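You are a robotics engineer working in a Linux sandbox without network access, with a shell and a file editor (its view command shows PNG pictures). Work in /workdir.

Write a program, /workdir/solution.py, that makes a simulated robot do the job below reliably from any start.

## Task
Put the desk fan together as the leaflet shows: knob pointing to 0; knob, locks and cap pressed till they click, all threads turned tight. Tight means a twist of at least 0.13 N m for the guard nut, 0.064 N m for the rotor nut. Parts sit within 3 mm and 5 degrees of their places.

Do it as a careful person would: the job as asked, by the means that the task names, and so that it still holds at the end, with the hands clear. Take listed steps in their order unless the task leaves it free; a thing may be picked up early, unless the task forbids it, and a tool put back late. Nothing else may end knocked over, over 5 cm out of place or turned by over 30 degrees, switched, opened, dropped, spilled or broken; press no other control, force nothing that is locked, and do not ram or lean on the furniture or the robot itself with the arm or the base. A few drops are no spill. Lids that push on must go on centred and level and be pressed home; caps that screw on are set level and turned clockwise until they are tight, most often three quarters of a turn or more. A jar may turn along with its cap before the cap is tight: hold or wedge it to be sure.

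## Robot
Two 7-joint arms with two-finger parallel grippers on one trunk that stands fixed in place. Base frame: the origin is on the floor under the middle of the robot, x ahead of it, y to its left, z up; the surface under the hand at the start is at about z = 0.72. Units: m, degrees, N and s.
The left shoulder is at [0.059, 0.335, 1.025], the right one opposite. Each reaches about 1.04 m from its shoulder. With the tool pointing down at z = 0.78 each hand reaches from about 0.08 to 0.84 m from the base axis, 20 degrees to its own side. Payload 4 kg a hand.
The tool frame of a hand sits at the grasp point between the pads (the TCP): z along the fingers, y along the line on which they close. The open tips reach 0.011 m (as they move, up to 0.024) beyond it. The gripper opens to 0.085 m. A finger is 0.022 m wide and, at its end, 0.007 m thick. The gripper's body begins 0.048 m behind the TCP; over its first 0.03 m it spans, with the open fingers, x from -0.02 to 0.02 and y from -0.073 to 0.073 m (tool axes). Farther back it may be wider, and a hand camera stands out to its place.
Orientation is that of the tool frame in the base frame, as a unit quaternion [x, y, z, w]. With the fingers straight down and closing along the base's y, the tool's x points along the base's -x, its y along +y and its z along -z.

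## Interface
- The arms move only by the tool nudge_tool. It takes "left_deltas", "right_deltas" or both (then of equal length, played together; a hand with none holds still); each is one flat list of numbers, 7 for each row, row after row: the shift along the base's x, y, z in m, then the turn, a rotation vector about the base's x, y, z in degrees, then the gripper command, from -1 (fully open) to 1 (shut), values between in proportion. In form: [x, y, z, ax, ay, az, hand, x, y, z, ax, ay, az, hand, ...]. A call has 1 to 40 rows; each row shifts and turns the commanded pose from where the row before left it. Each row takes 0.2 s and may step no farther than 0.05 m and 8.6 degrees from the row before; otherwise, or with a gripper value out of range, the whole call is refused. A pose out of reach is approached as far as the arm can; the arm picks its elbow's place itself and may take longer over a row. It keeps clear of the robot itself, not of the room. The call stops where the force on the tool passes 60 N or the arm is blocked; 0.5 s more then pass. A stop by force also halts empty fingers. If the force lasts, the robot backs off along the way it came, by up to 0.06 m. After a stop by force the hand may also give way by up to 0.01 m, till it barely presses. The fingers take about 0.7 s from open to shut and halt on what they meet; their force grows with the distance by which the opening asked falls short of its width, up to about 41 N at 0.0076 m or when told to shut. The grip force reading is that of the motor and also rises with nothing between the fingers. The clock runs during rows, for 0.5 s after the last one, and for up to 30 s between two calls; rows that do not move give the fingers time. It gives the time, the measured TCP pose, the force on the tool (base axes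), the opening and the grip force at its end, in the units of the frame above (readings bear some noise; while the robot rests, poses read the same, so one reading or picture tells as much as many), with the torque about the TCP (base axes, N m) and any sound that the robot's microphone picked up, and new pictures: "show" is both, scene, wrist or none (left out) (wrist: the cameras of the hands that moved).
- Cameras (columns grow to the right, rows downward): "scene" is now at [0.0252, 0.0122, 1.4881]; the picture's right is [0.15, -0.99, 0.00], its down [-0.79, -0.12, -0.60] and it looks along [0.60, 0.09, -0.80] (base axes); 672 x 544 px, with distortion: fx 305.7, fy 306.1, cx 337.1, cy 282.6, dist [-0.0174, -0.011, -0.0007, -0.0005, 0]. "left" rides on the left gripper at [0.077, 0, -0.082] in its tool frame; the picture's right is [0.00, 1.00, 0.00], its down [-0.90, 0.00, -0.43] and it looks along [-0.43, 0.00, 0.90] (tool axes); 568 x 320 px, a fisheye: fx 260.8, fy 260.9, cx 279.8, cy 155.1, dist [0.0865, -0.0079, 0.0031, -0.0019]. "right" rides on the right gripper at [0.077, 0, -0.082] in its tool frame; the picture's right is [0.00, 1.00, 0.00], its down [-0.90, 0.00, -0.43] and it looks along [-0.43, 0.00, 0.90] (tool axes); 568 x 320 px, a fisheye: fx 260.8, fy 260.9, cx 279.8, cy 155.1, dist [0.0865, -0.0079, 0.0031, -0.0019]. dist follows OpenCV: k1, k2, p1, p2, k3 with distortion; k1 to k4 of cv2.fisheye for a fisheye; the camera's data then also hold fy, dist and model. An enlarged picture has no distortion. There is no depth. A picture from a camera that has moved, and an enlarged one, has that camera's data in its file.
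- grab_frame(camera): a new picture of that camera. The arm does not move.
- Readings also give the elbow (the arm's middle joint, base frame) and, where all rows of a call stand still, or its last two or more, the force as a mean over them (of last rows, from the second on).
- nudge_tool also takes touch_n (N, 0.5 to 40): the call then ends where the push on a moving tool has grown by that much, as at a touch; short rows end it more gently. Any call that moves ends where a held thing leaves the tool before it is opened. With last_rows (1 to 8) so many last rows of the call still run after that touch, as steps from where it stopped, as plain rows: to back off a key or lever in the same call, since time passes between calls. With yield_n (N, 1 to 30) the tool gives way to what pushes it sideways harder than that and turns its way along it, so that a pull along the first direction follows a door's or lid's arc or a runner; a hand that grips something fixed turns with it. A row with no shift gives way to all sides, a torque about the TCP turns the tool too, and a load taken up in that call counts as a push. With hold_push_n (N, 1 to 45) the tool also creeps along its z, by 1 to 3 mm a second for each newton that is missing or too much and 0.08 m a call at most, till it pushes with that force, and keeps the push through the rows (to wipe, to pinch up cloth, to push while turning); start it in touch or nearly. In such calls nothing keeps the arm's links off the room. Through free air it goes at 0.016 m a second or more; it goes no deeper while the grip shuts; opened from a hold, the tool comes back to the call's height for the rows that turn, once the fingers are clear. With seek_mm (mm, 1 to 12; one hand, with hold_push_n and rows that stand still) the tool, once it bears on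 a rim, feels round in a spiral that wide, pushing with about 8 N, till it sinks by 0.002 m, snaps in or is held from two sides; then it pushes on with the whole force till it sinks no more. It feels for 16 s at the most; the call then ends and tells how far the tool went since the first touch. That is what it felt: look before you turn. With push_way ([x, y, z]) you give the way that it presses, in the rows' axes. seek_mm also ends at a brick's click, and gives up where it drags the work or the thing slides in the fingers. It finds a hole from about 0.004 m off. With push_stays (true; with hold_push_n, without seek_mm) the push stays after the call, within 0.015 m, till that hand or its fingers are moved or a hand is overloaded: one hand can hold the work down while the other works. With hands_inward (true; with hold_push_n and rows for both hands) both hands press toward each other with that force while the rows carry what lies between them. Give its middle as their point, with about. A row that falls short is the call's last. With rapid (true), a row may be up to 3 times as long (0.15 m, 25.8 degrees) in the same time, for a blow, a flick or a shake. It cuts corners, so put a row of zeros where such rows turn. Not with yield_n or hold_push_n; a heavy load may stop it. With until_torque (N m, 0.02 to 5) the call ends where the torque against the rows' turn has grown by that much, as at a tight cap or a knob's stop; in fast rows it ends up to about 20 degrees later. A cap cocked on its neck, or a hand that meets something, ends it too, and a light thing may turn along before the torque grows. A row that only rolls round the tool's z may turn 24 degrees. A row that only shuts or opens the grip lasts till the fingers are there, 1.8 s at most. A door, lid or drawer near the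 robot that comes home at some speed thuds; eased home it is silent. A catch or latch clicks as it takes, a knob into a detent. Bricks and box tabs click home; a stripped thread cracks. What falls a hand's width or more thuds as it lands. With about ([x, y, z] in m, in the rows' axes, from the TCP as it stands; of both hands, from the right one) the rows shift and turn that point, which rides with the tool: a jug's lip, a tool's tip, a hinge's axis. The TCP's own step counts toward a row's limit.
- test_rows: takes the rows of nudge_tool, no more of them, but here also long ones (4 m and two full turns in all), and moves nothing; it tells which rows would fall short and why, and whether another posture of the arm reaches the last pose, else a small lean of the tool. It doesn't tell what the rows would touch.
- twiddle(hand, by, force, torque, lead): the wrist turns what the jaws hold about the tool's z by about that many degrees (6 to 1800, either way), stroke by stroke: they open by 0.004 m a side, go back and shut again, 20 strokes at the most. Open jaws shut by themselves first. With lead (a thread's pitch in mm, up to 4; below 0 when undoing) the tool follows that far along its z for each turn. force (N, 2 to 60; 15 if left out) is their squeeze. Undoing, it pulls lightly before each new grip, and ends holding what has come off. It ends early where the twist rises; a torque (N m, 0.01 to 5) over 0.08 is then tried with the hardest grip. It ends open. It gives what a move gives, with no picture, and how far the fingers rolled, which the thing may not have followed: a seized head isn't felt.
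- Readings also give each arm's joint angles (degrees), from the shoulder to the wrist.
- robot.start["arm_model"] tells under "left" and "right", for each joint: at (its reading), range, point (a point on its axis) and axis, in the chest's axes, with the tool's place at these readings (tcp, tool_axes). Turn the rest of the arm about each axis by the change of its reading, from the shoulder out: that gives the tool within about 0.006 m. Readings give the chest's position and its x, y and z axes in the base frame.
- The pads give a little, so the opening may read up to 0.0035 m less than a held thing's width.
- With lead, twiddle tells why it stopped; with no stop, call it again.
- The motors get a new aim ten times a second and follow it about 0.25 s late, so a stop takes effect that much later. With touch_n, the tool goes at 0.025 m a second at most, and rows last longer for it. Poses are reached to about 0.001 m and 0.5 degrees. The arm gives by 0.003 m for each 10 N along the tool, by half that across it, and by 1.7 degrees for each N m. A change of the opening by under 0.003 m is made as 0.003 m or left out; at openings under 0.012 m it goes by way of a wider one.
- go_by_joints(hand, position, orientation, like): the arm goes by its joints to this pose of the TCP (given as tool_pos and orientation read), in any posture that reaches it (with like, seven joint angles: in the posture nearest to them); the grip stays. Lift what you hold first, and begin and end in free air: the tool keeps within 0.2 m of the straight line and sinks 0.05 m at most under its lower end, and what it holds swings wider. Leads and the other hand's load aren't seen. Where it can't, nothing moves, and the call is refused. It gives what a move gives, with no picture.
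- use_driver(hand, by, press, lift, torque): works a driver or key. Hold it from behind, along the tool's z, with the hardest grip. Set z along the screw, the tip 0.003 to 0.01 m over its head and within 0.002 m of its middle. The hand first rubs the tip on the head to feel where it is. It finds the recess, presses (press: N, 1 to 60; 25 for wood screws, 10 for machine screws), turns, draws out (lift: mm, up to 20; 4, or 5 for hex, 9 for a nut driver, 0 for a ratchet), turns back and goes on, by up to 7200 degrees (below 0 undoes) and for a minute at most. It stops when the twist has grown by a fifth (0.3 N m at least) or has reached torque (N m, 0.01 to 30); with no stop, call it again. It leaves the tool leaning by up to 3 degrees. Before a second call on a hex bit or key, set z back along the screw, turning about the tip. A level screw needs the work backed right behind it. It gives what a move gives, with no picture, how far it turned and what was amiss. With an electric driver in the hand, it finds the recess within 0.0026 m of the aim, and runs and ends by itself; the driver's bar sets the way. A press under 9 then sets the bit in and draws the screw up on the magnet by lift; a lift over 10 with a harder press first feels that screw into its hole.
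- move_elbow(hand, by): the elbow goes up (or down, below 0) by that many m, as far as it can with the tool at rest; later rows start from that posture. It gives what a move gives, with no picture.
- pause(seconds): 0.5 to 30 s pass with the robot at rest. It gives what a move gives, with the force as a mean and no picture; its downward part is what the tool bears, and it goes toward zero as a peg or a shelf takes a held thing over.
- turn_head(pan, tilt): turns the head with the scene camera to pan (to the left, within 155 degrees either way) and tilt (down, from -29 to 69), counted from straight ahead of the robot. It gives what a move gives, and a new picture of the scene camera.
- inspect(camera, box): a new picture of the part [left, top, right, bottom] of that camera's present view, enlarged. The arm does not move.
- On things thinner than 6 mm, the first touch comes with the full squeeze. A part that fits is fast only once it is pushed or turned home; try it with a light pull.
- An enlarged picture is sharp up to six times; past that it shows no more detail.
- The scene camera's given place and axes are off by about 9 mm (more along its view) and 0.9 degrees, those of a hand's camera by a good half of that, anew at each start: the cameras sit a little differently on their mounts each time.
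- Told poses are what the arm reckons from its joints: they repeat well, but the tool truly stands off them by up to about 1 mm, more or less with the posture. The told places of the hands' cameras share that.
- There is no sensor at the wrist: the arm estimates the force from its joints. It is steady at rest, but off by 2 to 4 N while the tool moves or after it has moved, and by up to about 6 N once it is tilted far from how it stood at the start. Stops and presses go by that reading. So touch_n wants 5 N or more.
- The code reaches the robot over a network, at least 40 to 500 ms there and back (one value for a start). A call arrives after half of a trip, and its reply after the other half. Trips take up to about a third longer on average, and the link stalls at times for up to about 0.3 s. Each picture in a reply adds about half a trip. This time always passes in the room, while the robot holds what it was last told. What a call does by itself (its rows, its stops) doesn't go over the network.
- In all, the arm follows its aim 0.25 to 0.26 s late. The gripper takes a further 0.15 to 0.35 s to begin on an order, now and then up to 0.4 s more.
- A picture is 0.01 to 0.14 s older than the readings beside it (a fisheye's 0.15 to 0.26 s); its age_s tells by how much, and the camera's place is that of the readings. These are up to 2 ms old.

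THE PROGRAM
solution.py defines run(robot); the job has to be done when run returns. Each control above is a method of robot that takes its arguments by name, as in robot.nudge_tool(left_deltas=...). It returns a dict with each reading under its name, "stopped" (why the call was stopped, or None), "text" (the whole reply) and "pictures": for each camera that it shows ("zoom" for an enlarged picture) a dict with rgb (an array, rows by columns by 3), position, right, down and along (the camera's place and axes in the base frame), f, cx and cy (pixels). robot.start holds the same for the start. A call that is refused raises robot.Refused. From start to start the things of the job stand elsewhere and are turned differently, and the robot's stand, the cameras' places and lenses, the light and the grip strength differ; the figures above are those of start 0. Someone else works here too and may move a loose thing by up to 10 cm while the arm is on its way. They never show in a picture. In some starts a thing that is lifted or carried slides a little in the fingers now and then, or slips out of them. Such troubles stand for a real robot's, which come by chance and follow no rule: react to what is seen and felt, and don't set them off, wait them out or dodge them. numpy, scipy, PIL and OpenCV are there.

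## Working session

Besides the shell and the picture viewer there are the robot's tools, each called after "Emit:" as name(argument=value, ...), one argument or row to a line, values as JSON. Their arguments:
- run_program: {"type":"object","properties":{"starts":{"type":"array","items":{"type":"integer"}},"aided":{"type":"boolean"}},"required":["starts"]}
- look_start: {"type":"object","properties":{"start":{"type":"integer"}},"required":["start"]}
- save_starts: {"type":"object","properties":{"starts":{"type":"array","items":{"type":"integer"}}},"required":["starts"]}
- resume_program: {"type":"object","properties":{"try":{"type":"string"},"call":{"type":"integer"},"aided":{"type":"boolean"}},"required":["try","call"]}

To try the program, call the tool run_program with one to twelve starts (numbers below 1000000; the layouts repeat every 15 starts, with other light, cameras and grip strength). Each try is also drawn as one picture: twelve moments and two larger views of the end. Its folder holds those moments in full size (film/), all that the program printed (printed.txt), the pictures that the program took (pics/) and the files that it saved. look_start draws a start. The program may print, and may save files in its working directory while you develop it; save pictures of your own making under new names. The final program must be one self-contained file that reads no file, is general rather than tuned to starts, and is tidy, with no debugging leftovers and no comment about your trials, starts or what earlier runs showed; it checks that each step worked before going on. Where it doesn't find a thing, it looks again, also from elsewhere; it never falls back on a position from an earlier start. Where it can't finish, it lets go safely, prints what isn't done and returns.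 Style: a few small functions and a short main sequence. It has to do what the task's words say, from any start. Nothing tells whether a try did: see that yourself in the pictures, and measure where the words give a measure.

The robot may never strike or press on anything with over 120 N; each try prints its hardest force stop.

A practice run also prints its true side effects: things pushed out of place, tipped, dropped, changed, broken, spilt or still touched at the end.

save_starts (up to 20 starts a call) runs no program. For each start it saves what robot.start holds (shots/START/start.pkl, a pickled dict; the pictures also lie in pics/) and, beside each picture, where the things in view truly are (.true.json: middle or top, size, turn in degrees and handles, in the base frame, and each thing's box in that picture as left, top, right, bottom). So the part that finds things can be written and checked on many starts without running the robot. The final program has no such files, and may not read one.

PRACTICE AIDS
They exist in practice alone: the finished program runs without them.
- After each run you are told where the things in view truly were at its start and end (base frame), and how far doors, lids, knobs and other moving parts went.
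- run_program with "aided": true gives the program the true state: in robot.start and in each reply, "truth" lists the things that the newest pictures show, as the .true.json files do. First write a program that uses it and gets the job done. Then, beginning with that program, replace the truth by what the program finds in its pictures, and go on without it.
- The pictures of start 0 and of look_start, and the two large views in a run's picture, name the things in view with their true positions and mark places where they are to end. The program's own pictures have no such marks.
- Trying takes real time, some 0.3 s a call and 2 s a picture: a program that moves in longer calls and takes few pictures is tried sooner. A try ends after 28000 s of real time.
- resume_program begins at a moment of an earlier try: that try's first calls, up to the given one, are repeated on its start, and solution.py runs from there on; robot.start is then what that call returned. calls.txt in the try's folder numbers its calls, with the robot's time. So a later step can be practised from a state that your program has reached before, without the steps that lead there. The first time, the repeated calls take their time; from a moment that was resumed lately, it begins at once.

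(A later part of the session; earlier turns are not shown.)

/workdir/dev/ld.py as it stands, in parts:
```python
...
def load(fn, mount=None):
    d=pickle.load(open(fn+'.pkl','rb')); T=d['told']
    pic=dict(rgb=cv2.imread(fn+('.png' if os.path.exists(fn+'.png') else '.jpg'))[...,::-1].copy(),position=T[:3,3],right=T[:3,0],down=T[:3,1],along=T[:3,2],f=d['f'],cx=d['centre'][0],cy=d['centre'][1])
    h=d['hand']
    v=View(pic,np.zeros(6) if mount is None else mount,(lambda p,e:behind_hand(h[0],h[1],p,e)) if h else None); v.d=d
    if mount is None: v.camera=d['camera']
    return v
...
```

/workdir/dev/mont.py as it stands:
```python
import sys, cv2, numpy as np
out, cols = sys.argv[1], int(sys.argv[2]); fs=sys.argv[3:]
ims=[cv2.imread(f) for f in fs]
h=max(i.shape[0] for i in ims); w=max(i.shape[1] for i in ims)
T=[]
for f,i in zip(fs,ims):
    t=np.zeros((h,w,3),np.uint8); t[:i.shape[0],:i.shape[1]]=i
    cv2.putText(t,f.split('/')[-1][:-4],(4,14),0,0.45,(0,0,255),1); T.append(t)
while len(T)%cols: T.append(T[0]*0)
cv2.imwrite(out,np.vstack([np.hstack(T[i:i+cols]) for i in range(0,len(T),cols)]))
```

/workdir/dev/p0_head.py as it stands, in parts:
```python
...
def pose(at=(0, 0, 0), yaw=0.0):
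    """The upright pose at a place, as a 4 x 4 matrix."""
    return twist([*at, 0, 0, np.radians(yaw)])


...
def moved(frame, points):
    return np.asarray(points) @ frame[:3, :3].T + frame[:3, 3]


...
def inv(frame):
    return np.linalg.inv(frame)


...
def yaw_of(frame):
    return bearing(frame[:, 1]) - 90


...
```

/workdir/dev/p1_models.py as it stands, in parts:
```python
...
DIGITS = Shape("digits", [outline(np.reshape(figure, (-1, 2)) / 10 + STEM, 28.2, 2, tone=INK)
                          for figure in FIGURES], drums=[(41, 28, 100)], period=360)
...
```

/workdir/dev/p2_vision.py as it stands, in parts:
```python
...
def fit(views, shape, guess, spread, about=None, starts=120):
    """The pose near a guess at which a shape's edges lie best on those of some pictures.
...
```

```bash
cd /workdir/runs; grep -h -v '^  #' 012*/log.txt; ls 012_start39 | grep png | tr '\n' ' '
```

```text
cal left 0 25 (571.9,10.1,716.4) yaw 76.2 tilt (0.1,-0.1) 0.86 (572.1,10.1,716.9) yaw 76.2 tilt (0.1,-0.1) 0.95
cal left -50 30 (569.0,5.6,719.5) yaw 76.4 tilt (0.1,-0.0) 0.89 (569.0,5.4,720.1) yaw 76.5 tilt (0.1,-0.0) 0.95
cal left -150 0 (566.6,9.9,718.9) yaw 76.3 tilt (-0.1,-0.0) 0.83 (566.5,9.5,719.4) yaw 76.5 tilt (-0.1,-0.0) 0.94
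cal left 0 45 (566.8,9.9,718.9) yaw 76.4 tilt (-0.1,-0.1) 0.77 (566.8,9.8,719.5) yaw 76.5 tilt (-0.1,-0.1) 0.94
cal left 0 20 (565.9,9.4,719.5) yaw 76.6 tilt (0.1,-0.1) 0.9 (566.0,9.2,720.2) yaw 76.7 tilt (0.1,-0.1) 0.95
cal left 150 0 (566.1,8.6,719.3) yaw 76.6 tilt (0.4,-0.0) 0.77 (566.1,8.7,719.9) yaw 76.7 tilt (0.4,-0.0) 0.93
cal left 50 30 (565.9,8.6,719.1) yaw 76.9 tilt (0.1,-0.1) 0.86 (565.9,8.3,719.8) yaw 76.9 tilt (0.1,-0.1) 0.95
mount left [  0.9816   4.3769  -2.9035  -2.3969   4.6994 -11.3004] (566.0,8.6,720.0) yaw 77.0 tilt (0.0,0.0)
cal right 0 25 (583.6,6.8,716.1) yaw 77.2 tilt (0.1,-0.0) 0.12 (583.7,6.7,715.9) yaw 77.2 tilt (0.1,-0.0) 0.07
cal right -50 30 (573.8,8.5,721.2) yaw 77.2 tilt (-0.0,0.0) 0.18 (573.7,8.1,721.0) yaw 77.4 tilt (-0.0,0.0) 0.17
cal right -150 0 (565.7,3.2,716.1) yaw 76.8 tilt (0.0,-0.0) 0.25 (565.6,3.1,715.9) yaw 76.8 tilt (0.0,-0.0) 0.01
cal right 0 45 (566.2,13.7,714.9) yaw 76.7 tilt (0.0,0.0) 0.77 (566.1,13.4,715.8) yaw 76.7 tilt (-0.0,-0.0) 0.91
cal right 0 20 (566.2,12.9,718.2) yaw 76.7 tilt (0.1,0.0) 0.84 (566.4,12.7,718.9) yaw 76.8 tilt (0.1,0.0) 0.9
cal right 150 0 (564.4,9.7,716.6) yaw 77.1 tilt (-0.2,-0.3) 0.75 (564.3,9.5,717.2) yaw 77.2 tilt (-0.3,-0.3) 0.89
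cal right 50 30 (566.0,10.4,717.5) yaw 77.0 tilt (0.1,-0.1) 0.85 (566.0,10.2,718.6) yaw 77.1 tilt (0.1,-0.1) 0.9
mount right [ 0.0752  1.0021 -3.0104  3.6245  6.6909 -3.2814] (566.0,10.3,720.0) yaw 77.0 tilt (0.0,0.0)
cal left 0 25 (602.6,16.6,718.8) yaw -102.4 tilt (-0.0,0.1) 0.76 (602.5,16.9,720.1) yaw -102.3 tilt (-0.1,0.1) 0.93
cal left -50 30 (599.1,17.3,719.9) yaw -102.4 tilt (-0.2,0.1) 0.74 (599.0,17.7,720.4) yaw -102.3 tilt (-0.2,0.1) 0.94
cal left -100 10 (604.8,20.6,717.6) yaw -102.4 tilt (-0.5,-0.1) 0.72 (604.3,20.4,719.4) yaw -102.3 tilt (-0.6,-0.1) 0.87
cal left -150 0 (603.1,18.6,720.4) yaw -102.2 tilt (-0.1,-0.0) 0.73 (602.9,18.7,720.7) yaw -102.2 tilt (-0.1,-0.0) 0.94
cal left -60 0 (602.7,18.2,719.0) yaw -103.1 tilt (-0.2,-0.0) 0.9 (602.6,18.0,719.6) yaw -103.1 tilt (-0.2,-0.1) 0.94
cal left 0 45 (601.5,16.7,719.1) yaw -103.1 tilt (-0.1,0.0) 0.8 (601.4,16.8,719.6) yaw -103.1 tilt (-0.1,0.0) 0.94
cal left 0 0 (601.8,17.1,719.2) yaw -103.6 tilt (0.2,0.3) 0.76 (601.8,17.2,719.7) yaw -103.5 tilt (0.3,0.3) 0.94
cal left 0 20 (601.5,16.6,719.1) yaw -103.5 tilt (-0.2,0.2) 0.82 (601.5,16.9,720.0) yaw -103.4 tilt (-0.2,0.2) 0.94
cal left 60 0 (601.4,17.4,719.4) yaw -103.3 tilt (-0.2,0.5) 0.74 (601.4,17.7,719.9) yaw -103.2 tilt (-0.1,0.5) 0.91
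cal left 150 0 (600.6,17.3,719.0) yaw -103.5 tilt (-0.1,0.0) 0.8 (600.5,17.4,719.4) yaw -103.5 tilt (-0.1,0.0) 0.94
cal left 100 10 (601.4,16.5,718.4) yaw -103.6 tilt (-0.1,0.2) 0.78 (601.3,17.0,719.1) yaw -103.5 tilt (-0.1,0.3) 0.93
cal left 50 30 (601.3,16.5,719.1) yaw -103.6 tilt (-0.1,0.1) 0.82 (601.2,16.8,719.8) yaw -103.5 tilt (-0.1,0.1) 0.93
mount left [-5.3876 -1.2228  0.116  -8.1568 10.292  22.1301] (601.3,16.9,720.0) yaw -103.5 tilt (0.0,0.0)
cal right 0 25 (595.8,18.7,719.1) yaw -103.2 tilt (-0.1,0.1) 0.75 (595.7,18.8,720.2) yaw -103.2 tilt (-0.1,0.1) 0.93
cal right -50 30 (598.9,22.0,719.2) yaw -103.4 tilt (-0.1,0.1) 0.8 (598.8,22.4,719.9) yaw -103.2 tilt (-0.1,0.1) 0.94
cal right -100 10 (600.7,15.9,719.7) yaw -103.7 tilt (-0.1,0.2) 0.77 (600.6,16.3,720.3) yaw -103.5 tilt (-0.1,0.2) 0.94
cal right -150 0 (600.1,17.5,719.4) yaw -103.5 tilt (-0.1,0.1) 0.78 (600.0,17.9,720.2) yaw -103.3 tilt (-0.1,0.1) 0.94
cal right -60 0 (600.3,17.8,719.8) yaw -103.5 tilt (-0.1,0.1) 0.78 (600.1,18.2,720.6) yaw -103.4 tilt (-0.1,0.1) 0.94
cal right 0 45 (601.6,17.3,719.0) yaw -103.8 tilt (-0.5,-0.0) 0.74 (601.3,17.4,719.8) yaw -103.7 tilt (-0.5,-0.0) 0.93
cal right 0 0 (600.6,18.0,719.0) yaw -103.6 tilt (-0.2,0.2) 0.77 (600.6,18.5,719.7) yaw -103.4 tilt (-0.2,0.2) 0.94
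cal right 0 20 (599.8,19.4,720.3) yaw -102.7 tilt (-0.2,0.2) 0.77 (599.8,19.9,721.1) yaw -102.5 tilt (-0.1,0.2) 0.94
cal right 60 0 (599.9,18.1,720.2) yaw -102.8 tilt (-0.1,0.2) 0.81 (599.9,18.6,721.0) yaw -102.7 tilt (-0.0,0.3) 0.94
cal right 150 0 (600.3,17.9,720.1) yaw -103.0 tilt (-0.1,0.2) 0.82 (600.2,18.4,720.9) yaw -102.9 tilt (-0.0,0.3) 0.94
cal right 100 10 (600.2,17.7,720.3) yaw -103.0 tilt (-0.1,0.2) 0.81 (600.1,18.3,721.1) yaw -102.9 tilt (-0.0,0.3) 0.94
cal right 50 30 (601.0,17.7,720.7) yaw -103.0 tilt (-0.1,0.1) 0.81 (600.9,17.9,721.5) yaw -102.9 tilt (-0.1,0.1) 0.95
mount right [ 6.012  -2.9631 -1.0173 -1.9607 -5.926  -7.1876] (600.2,18.5,720.0) yaw -102.8 tilt (0.0,0.0)
cal_left_0.png cal_left_1.png cal_left_10.png cal_left_11.png cal_left_2.png cal_left_3.png cal_left_4.png cal_left_5.png cal_left_6.png cal_left_7.png cal_left_8.png cal_left_9.png cal_right_0.png cal_right_1.png cal_right_10.png cal_right_11.png cal_right_2.png cal_right_3.png cal_right_4.png cal_right_5.png cal_right_6.png cal_right_7.png cal_right_8.png cal_right_9.png centre_cap_r0.png centre_cap_r1.png centre_cap_r2.png centre_cap_r3.png centre_cap_r4.png centre_cap_r5.png centre_cap_r6.png centre_cap_r7.png desk_fan_base_l0.png desk_fan_base_l1.png desk_fan_base_l2.png desk_fan_base_l3.png desk_fan_base_l4.png desk_fan_base_l5.png desk_fan_base_l6.png desk_fan_base_l7.png desk_fan_base_r0.png desk_fan_base_r1.png desk_fan_base_r2.png desk_fan_base_r3.png desk_fan_base_r4.png desk_fan_base_r5.png desk_fan_base_r6.png desk_fan_base_r7.png fan_rotor_l0.png fan_rotor_l1.png fan_rotor_l2.png fan_rotor_l3.png fan_rotor_l4.png fan_rotor_l5.png fan_rotor_l6.png fan_rotor_l7.png film.png front_fan_guard_r0.png front_fan_guard_r1.png front_fan_guard_r2.png front_fan_guard_r3.png front_fan_guard_r4.png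 front_fan_guard_r5.png front_fan_guard_r6.png front_fan_guard_r7.png guard_lock_r0.png guard_lock_r1.png guard_lock_r2.png guard_lock_r3.png guard_lock_r4.png guard_lock_r5.png guard_lock_r6.png guard_lock_r7.png guard_nut_l0.png guard_nut_l1.png guard_nut_l2.png guard_nut_l3.png guard_nut_l4.png guard_nut_l5.png guard_nut_l6.png guard_nut_l7.png rear_fan_guard_l0.png rear_fan_guard_l1.png rear_fan_guard_l2.png rear_fan_guard_l3.png rear_fan_guard_l4.png rear_fan_guard_l5.png rear_fan_guard_l6.png rear_fan_guard_l7.png rotor_nut_l0.png rotor_nut_l1.png rotor_nut_l2.png rotor_nut_l3.png rotor_nut_l4.png rotor_nut_l6.png rotor_nut_l7.png speed_knob_r0.png speed_knob_r1.png speed_knob_r2.png speed_knob_r3.png speed_knob_r4.png speed_knob_r5.png speed_knob_r6.png speed_knob_r7.png 
```

```bash
cat > /tmp/t4.py <<'E'
exec(open('/workdir/dev/ld.py').read())
for run in ('012_start39','012_start18'):
  for side in ('left','right'):
    d=f'/workdir/runs/{run}/'; m,b,P=pickle.load(open(d+side+'_cal.pkl','rb'))
    S=[]
    for fn in sorted(glob.glob(d+f'cal_{side}_*.pkl'),key=lambda s:int(s.split('_')[-1][:-4])):
        v=load(fn[:-4],m); piv=b@pose((0.012,-0.11,0.028))
        f=fit([v],DIGITS,b,(3,3,3,.5,.5,1.5),piv); g=fit([v],DIGITS,f.pose,(2,2,0,0,0,1),piv)
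        e=inv(v.camera)[:3,:3]@(moved(f.pose,(0.012,-0.11,0.028))-piv[:3,3])
        loc=moved(inv(v.camera),piv[:3,3]); e[:2]-=loc[:2]/loc[2]*e[2]
        print(side,fn[-6:-4],'cam err',(e*1000).round(2),'at',(loc*1000).round(0),'yaw',round(yaw_of(f.pose)-yaw_of(b),2),round(f.score,2))
E
python3 /tmp/t4.py; grep -B3 -A1 'cal right 0 20' /workdir/runs/012_start39/log.txt | cut -c1-200
```

```text
left _0 cam err [-0.   -0.35 -0.31] at [ -3. -15. 360.] yaw 0.01 0.94
left _1 cam err [ 0.16 -0.26 -0.08] at [  3.   2. 272.] yaw -0.0 0.94
left _2 cam err [ 0.12  0.3  -0.32] at [  1.  -2. 361.] yaw 0.14 0.93
left _3 cam err [-0.13  0.78 -0.67] at [  1.  -2. 269.] yaw 0.11 0.95
left _4 cam err [-0.78  0.15 -0.04] at [  4.  -0. 271.] yaw -0.04 0.95
left _5 cam err [ 0.8  -0.12  0.29] at [  3.  10. 287.] yaw -0.16 0.94
left _6 cam err [-0.23  0.18 -0.65] at [  1.  -1. 380.] yaw 0.08 0.94
left _7 cam err [ 0.41  0.13 -0.  ] at [  2.  -1. 266.] yaw -0.04 0.94
left _8 cam err [-0.18  0.01 -0.21] at [  1.  -1. 270.] yaw 0.07 0.91
left _9 cam err [-0.52 -0.9  -0.18] at [  3.  -2. 270.] yaw -0.12 0.94
left 10 cam err [-0.09 -0.25 -0.02] at [ -0.  -2. 360.] yaw 0.13 0.94
left 11 cam err [-0.03  0.22  0.04] at [  2.   0. 271.] yaw 0.02 0.93
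right _0 cam err [ 0.01  0.28 -1.07] at [  8.  -4. 360.] yaw -0.04 0.93
right _1 cam err [-0.11 -0.27 -0.87] at [ -2.   0. 273.] yaw 0.04 0.94
right _2 cam err [ 0.71  0.14 -0.92] at [ -8.   1. 279.] yaw -0.24 0.94
right _3 cam err [ 0.14 -0.1  -0.58] at [-14.  -0. 277.] yaw 0.03 0.95
right _4 cam err [-0.6   0.15 -1.06] at [-14.  -1. 277.] yaw -0.04 0.94
right _5 cam err [ 0.49 -0.08 -0.44] at [ -5.  12. 287.] yaw -0.1 0.94
right _6 cam err [-0.17 -0.51 -1.  ] at [ -3.  29. 325.] yaw -0.01 0.94
right _7 cam err [-0.42  0.15 -1.15] at [ -6.   4. 269.] yaw -0.0 0.94
right _8 cam err [-0.3   0.21 -1.18] at [  8.   3. 268.] yaw 0.25 0.94
right _9 cam err [-0.18 -0.16 -1.01] at [  7.   2. 267.] yaw -0.01 0.94
right 10 cam err [-0.16  0.03 -1.22] at [  8.   1. 267.] yaw 0.04 0.94
right 11 cam err [ 0.5   0.14 -1.2 ] at [ -4.   2. 271.] yaw 0.02 0.94
left _0 cam err [ 0.07  0.05 -0.02] at [ -4.  12. 363.] yaw -0.2 0.95
left _1 cam err [ 0.19  0.29 -0.23] at [  4.  -2. 274.] yaw 0.11 0.95
left _2 cam err [ 0.07 -0.12 -0.  ] at [ -5.  -4. 274.] yaw 0.09 0.94
left _3 cam err [-0.42 -0.31 -0.05] at [ -4.   6. 289.] yaw 0.02 0.94
left _4 cam err [-0.02 -0.15 -0.52] at [ -1.  -5. 269.] yaw 0.06 0.95
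left _5 cam err [-0.12 -0.01  0.25] at [ -3.  -3. 274.] yaw -0.06 0.93
left _6 cam err [0.33 0.18 0.04] at [ -4.  -3. 274.] yaw 0.04 0.95
right _0 cam err [-0.22  0.11  0.41] at [-16.  18. 287.] yaw -0.14 0.91
right _1 cam err [ 0.21 -0.06  0.57] at [  0.   2. 268.] yaw 0.06 0.9
right _2 cam err [-0.03  0.01  0.04] at [ -4.  -2. 273.] yaw 0.08 0.89
right _3 cam err [ 0.04 -0.07  0.55] at [ -2.   3. 274.] yaw 0.11 0.9
  #190 331s nudge r  p=[496.1, 39.0, 965.2] h=41.0 F=[-13.3, -7.4, -1.5] T=[0.45, -1.33, 0.37] w=85.1 g=0.1 right hand out of reach, approached as far as the arm can: row 4 (row 4: the arm would meet 
cal right 0 0 (600.6,18.0,719.0) yaw -103.6 tilt (-0.2,0.2) 0.77 (600.6,18.5,719.7) yaw -103.4 tilt (-0.2,0.2) 0.94
  #192 334s nudge r  p=[481.7, 21.8, 912.9] h=39.7 F=[2.4, 4.4, 2.4] T=[-0.77, 0.5, 0.18] w=85.1 g=0.0
cal right 0 20 (599.8,19.4,720.3) yaw -102.7 tilt (-0.2,0.2) 0.77 (599.8,19.9,721.1) yaw -102.5 tilt (-0.1,0.2) 0.94
  #194 337s nudge r  p=[482.4, 39.8, 912.1] h=63.8 F=[-2.9, -3.6, 2.2] T=[0.56, -0.22, -0.21] w=85.1 g=0.1 right hand out of reach, approached as far as the arm can: row 5 (row 5: the arm would meet t
```

```bash
cd /workdir/runs/012_start39; grep -n 'out of reach\|blocked' log.txt | cut -c1-520 | head -5; grep -c 'out of reach' log.txt ../012_start18/log.txt; grep -A28 'mount left' log.txt | cut -c1-170 | head -14; cat calls.txt | sed -n '150,165p' | tr '\n' ';'
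```

```text
41:  #46 92s nudge l  p=[385.0, 274.5, 930.1] h=-10.1 F=[2.1, 2.3, -0.6] T=[-0.26, 0.23, -0.35] w=85.1 g=0.1 left hand out of reach, approached as far as the arm can: row 2 (row 2: joint 4 at its end (1 is at the shoulder); short by 0.011 m and 5.0 degrees)
42:  #47 93s nudge l  p=[385.1, 274.4, 930.1] h=-10.1 F=[2.2, 2.2, -0.5] T=[-0.26, 0.22, -0.35] w=85.1 g=0.0 left hand out of reach, approached as far as the arm can: row 1 (row 1: joint 4 at its end (1 is at the shoulder); short by 0.023 m and 6.0 degrees)
43:  #49 97s nudge l  p=[383.5, 267.0, 931.7] h=-4.5 F=[0.1, 1.6, 0.7] T=[-0.05, 0.01, -0.38] w=85.1 g=0.1 left hand out of reach, approached as far as the arm can: row 2 (row 2: joint 4 at its end (1 is at the shoulder); short by 0.009 m and 6.0 degrees)
44:  #50 98s nudge l  p=[383.7, 264.4, 930.7] h=-3.6 F=[-0.4, 2.9, 0.2] T=[-0.16, -0.01, -0.45] w=85.1 g=0.0 left hand out of reach, approached as far as the arm can: row 1 (row 1: joint 4 at its end (1 is at the shoulder); short by 0.01 m and 5.0 degrees)
64:  #77 143s nudge l  p=[544.3, 310.0, 884.9] h=-2.9 F=[0.0, 1.4, 0.9] T=[-0.22, 0.06, -0.42] w=85.1 g=0.0 left hand out of reach, approached as far as the arm can: row 2 (row 2: joint 4 at its end (1 is at the shoulder); short by 0.023 m and 0.0 degrees)
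log.txt:44
../012_start18/log.txt:52
mount left [-5.3876 -1.2228  0.116  -8.1568 10.292  22.1301] (601.3,16.9,720.0) yaw -103.5 tilt (0.0,0.0)
  #29 67s nudge l  p=[447.2, 19.2, 929.8] h=14.9 F=[0.5, 1.7, 0.5] T=[-0.08, 0.07, -0.28] w=85.1 g=0.1
  #30 73s nudge l  p=[359.8, 242.8, 929.8] h=-160.5 F=[-0.4, 0.6, 0.9] T=[-0.2, -0.11, -0.04] w=85.1 g=0.1
  #31 75s nudge l  p=[360.5, 242.4, 882.8] h=-160.5 F=[1.6, 1.4, 1.5] T=[-0.13, 0.22, -0.21] w=85.1 g=0.1
  #33 76s nudge l  p=[361.0, 242.9, 930.6] h=-160.3 F=[0.0, 1.1, 1.2] T=[-0.22, -0.15, -0.2] w=85.1 g=0.1
  #34 79s nudge l  p=[428.9, 219.2, 929.9] h=-90.3 F=[-0.1, 0.4, 0.5] T=[-0.02, 0.09, 0.0] w=85.1 g=0.0
  #35 80s nudge l  p=[428.4, 218.1, 892.8] h=-90.4 F=[1.2, -0.1, -0.2] T=[0.09, 0.11, 0.04] w=85.1 g=0.1
  #37 82s nudge l  p=[428.7, 218.2, 930.9] h=-90.4 F=[0.0, -0.5, 1.1] T=[0.21, -0.11, -0.03] w=85.1 g=0.0
  #38 84s nudge l  p=[409.4, 292.1, 930.0] h=-50.7 F=[0.6, 0.4, 0.8] T=[0.02, 0.0, -0.11] w=85.1 g=0.1
  #39 85s nudge l  p=[408.5, 291.7, 897.6] h=-50.2 F=[-0.1, 1.4, 0.4] T=[-0.13, -0.12, -0.16] w=85.1 g=0.0
  #41 87s nudge l  p=[408.3, 291.9, 930.0] h=-50.3 F=[1.3, 2.2, -0.3] T=[-0.34, 0.23, -0.28] w=85.1 g=0.0
  #42 89s nudge l  p=[404.8, 271.2, 930.3] h=-10.6 F=[0.1, 2.4, 1.1] T=[-0.35, 0.0, -0.49] w=85.1 g=0.1
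  #43 90s nudge l  p=[405.6, 270.9, 899.0] h=-10.1 F=[0.6, 1.1, 0.6] T=[-0.1, 0.03, -0.11] w=85.1 g=0.1
  #45 91s nudge l  p=[406.0, 270.9, 930.6] h=-10.0 F=[-0.5, 1.3, 0.6] T=[-0.05, -0.16, -0.53] w=85.1 g=0.0
150 264.4 s nudge_tool;151 264.5 s inspect;152 266.1 s nudge_tool;153 274.9 s nudge_tool;154 275.7 s nudge_tool;155 275.9 s inspect;156 279.0 s nudge_tool;157 279.2 s inspect;158 281.9 s nudge_tool;159 282.1 s inspect;160 284.2 s nudge_tool;161 284.3 s inspect;162 287.2 s nudge_tool;163 288.3 s nudge_tool;164 288.4 s inspect;165 289.5 s nudge_tool;
```

```bash
cd /workdir/runs; cat 012_start*/log.txt | grep -o '(row [0-9]*: [^;]*;' | sed 's/(row [0-9]*: //' | sort | uniq -c; grep 'meet' 012_start39/log.txt | head -3 | cut -c1-420; grep 'joint 4' 012_start39/log.txt | cut -c1-70,170-300 | sed -n '5,14p'; grep -A4 'cal right 0 45' 012_start39/log.txt | cut -c1-330
```

```text
      1 joint 3, 4, 6 at its end (1 is at the shoulder);
      6 joint 3, 5 at its end (1 is at the shoulder);
     23 joint 4 at its end (1 is at the shoulder);
      2 joint 4, 6 at its end (1 is at the shoulder);
      2 joint 4, 7 at its end (1 is at the shoulder);
      5 joint 5, 7 at its end (1 is at the shoulder);
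     29 joint 6, 7 at its end (1 is at the shoulder);
     14 joint 7 at its end (1 is at the shoulder);
     14 the arm would meet the other arm;
  #182 314s nudge r  p=[445.9, 37.0, 917.8] h=-13.0 F=[0.5, 1.1, 0.6] T=[-0.27, 0.12, -0.03] w=85.1 g=0.1 right hand out of reach, approached as far as the arm can: row 1 (row 1: the arm would meet the other arm; short by 0.004 m and 2.0 degrees)
  #184 319s nudge r  p=[447.7, 34.5, 917.0] h=-19.2 F=[-0.3, 2.3, 3.3] T=[-0.37, 0.2, 0.02] w=85.1 g=0.1 right hand out of reach, approached as far as the arm can: row 2 (row 2: the arm would meet the other arm; short by 0.004 m and 6.0 degrees)
  #186 321s nudge r  p=[447.4, 34.3, 916.9] h=-19.1 F=[-0.3, 3.0, 3.6] T=[-0.41, 0.19, -0.03] w=85.1 g=0.1 right hand out of reach, approached as far as the arm can: row 1 (row 1: the arm would meet the other arm; short by 0.02 m and 7.0 degrees)
  #77 143s nudge l  p=[544.3, 310.0, 884.9] h=-2.9 F=[0.0, 1.4, 0.9] T(row 2: joint 4 at its end (1 is at the shoulder); short by 0.023 m and 0.0 degrees)
  #110 197s nudge l  p=[518.0, 200.6, 918.8] h=-16.3 F=[-0.1, 2.9, -0.ow 1 (row 1: joint 4 at its end (1 is at the shoulder); short by 0.023 m and 0.0 degrees)
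  #219 376s nudge r  p=[401.8, -273.0, 932.4] h=10.4 F=[-0.6, 3.5, 2.0 3 (row 3: joint 4 at its end (1 is at the shoulder); short by 0.016 m and 6.0 degrees)
  #220 377s nudge r  p=[401.9, -272.8, 932.4] h=10.4 F=[-0.3, 3.5, 2.2 1 (row 1: joint 4 at its end (1 is at the shoulder); short by 0.029 m and 7.0 degrees)
  #222 379s nudge r  p=[403.3, -277.7, 933.4] h=13.1 F=[-0.4, 4.4, 3.4w 1 (row 1: joint 4 at its end (1 is at the shoulder); short by 0.005 m and 3.0 degrees)
  #223 380s nudge r  p=[404.7, -278.3, 933.5] h=14.1 F=[-0.3, 3.6, 2.8 1 (row 1: joint 4 at its end (1 is at the shoulder); short by 0.01 m and 5.0 degrees)
cal right 0 45 (601.6,17.3,719.0) yaw -103.8 tilt (-0.5,-0.0) 0.74 (601.3,17.4,719.8) yaw -103.7 tilt (-0.5,-0.0) 0.93
  #190 331s nudge r  p=[496.1, 39.0, 965.2] h=41.0 F=[-13.3, -7.4, -1.5] T=[0.45, -1.33, 0.37] w=85.1 g=0.1 right hand out of reach, approached as far as the arm can: row 4 (row 4: the arm would meet the other arm; short by 0.017 m and 4.0 degrees)
cal right 0 0 (600.6,18.0,719.0) yaw -103.6 tilt (-0.2,0.2) 0.77 (600.6,18.5,719.7) yaw -103.4 tilt (-0.2,0.2) 0.94
  #192 334s nudge r  p=[481.7, 21.8, 912.9] h=39.7 F=[2.4, 4.4, 2.4] T=[-0.77, 0.5, 0.18] w=85.1 g=0.0
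cal right 0 20 (599.8,19.4,720.3) yaw -102.7 tilt (-0.2,0.2) 0.77 (599.8,19.9,721.1) yaw -102.5 tilt (-0.1,0.2) 0.94
```

View /workdir/runs/012_start39/film.png

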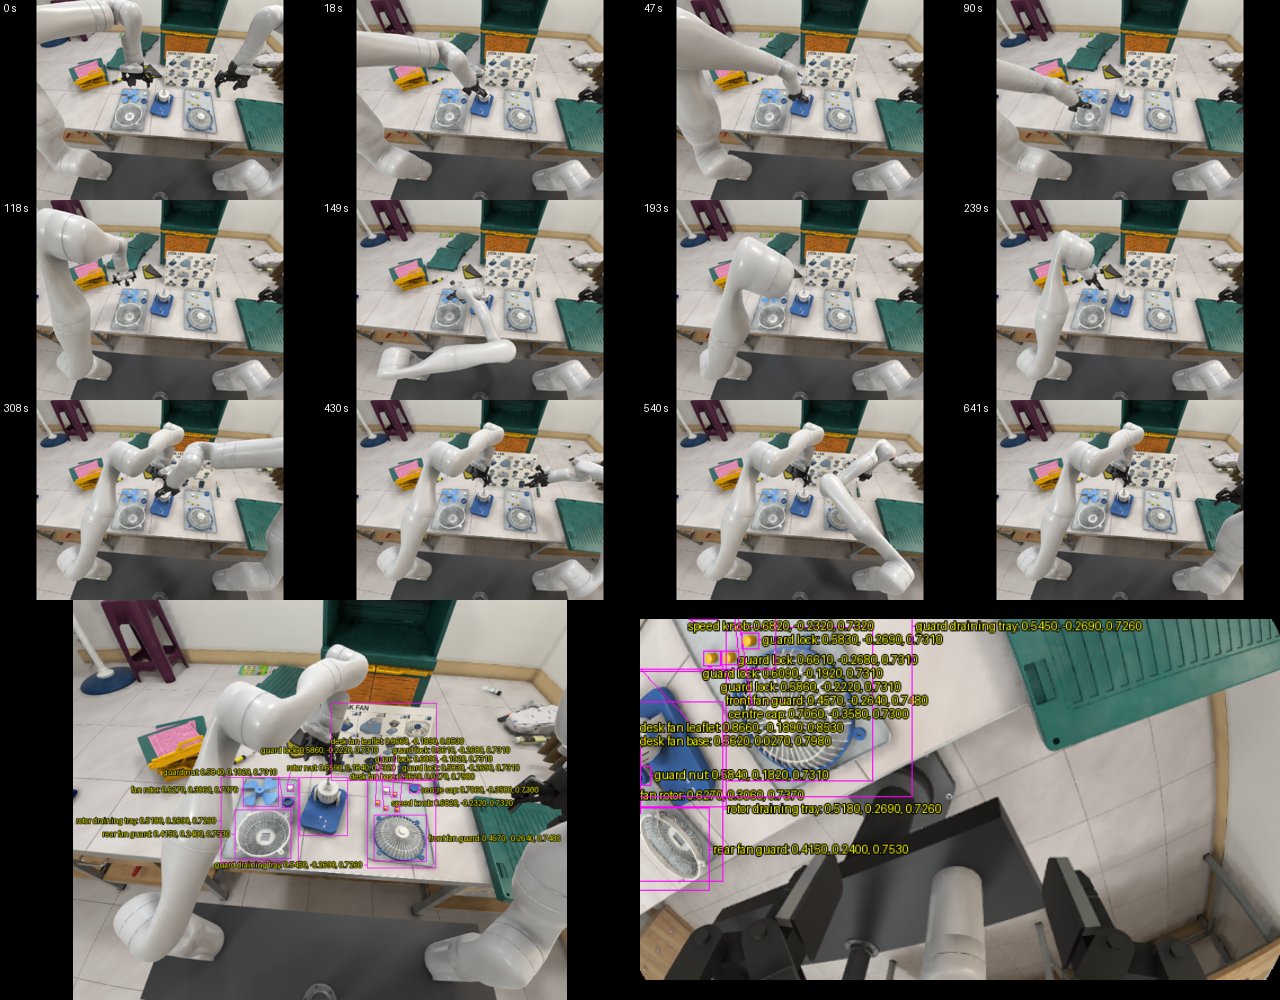

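```bash
cd /workdir/runs/012_start18; python3 ../../dev/mont.py /tmp/a.png 4 fan_rotor_l4.png fan_rotor_l0.png fan_rotor_l3.png rear_fan_guard_l0.png guard_nut_l4.png rotor_nut_l4.png ../012_start39/speed_knob_r4.png ../012_start39/front_fan_guard_r0.png; python3 -c "
import cv2; i=cv2.imread('/tmp/a.png'); cv2.imwrite('/tmp/a.png',cv2.resize(i,None,fx=.85,fy=.85,interpolation=cv2.INTER_AREA))"
```

```text
(no output)
```

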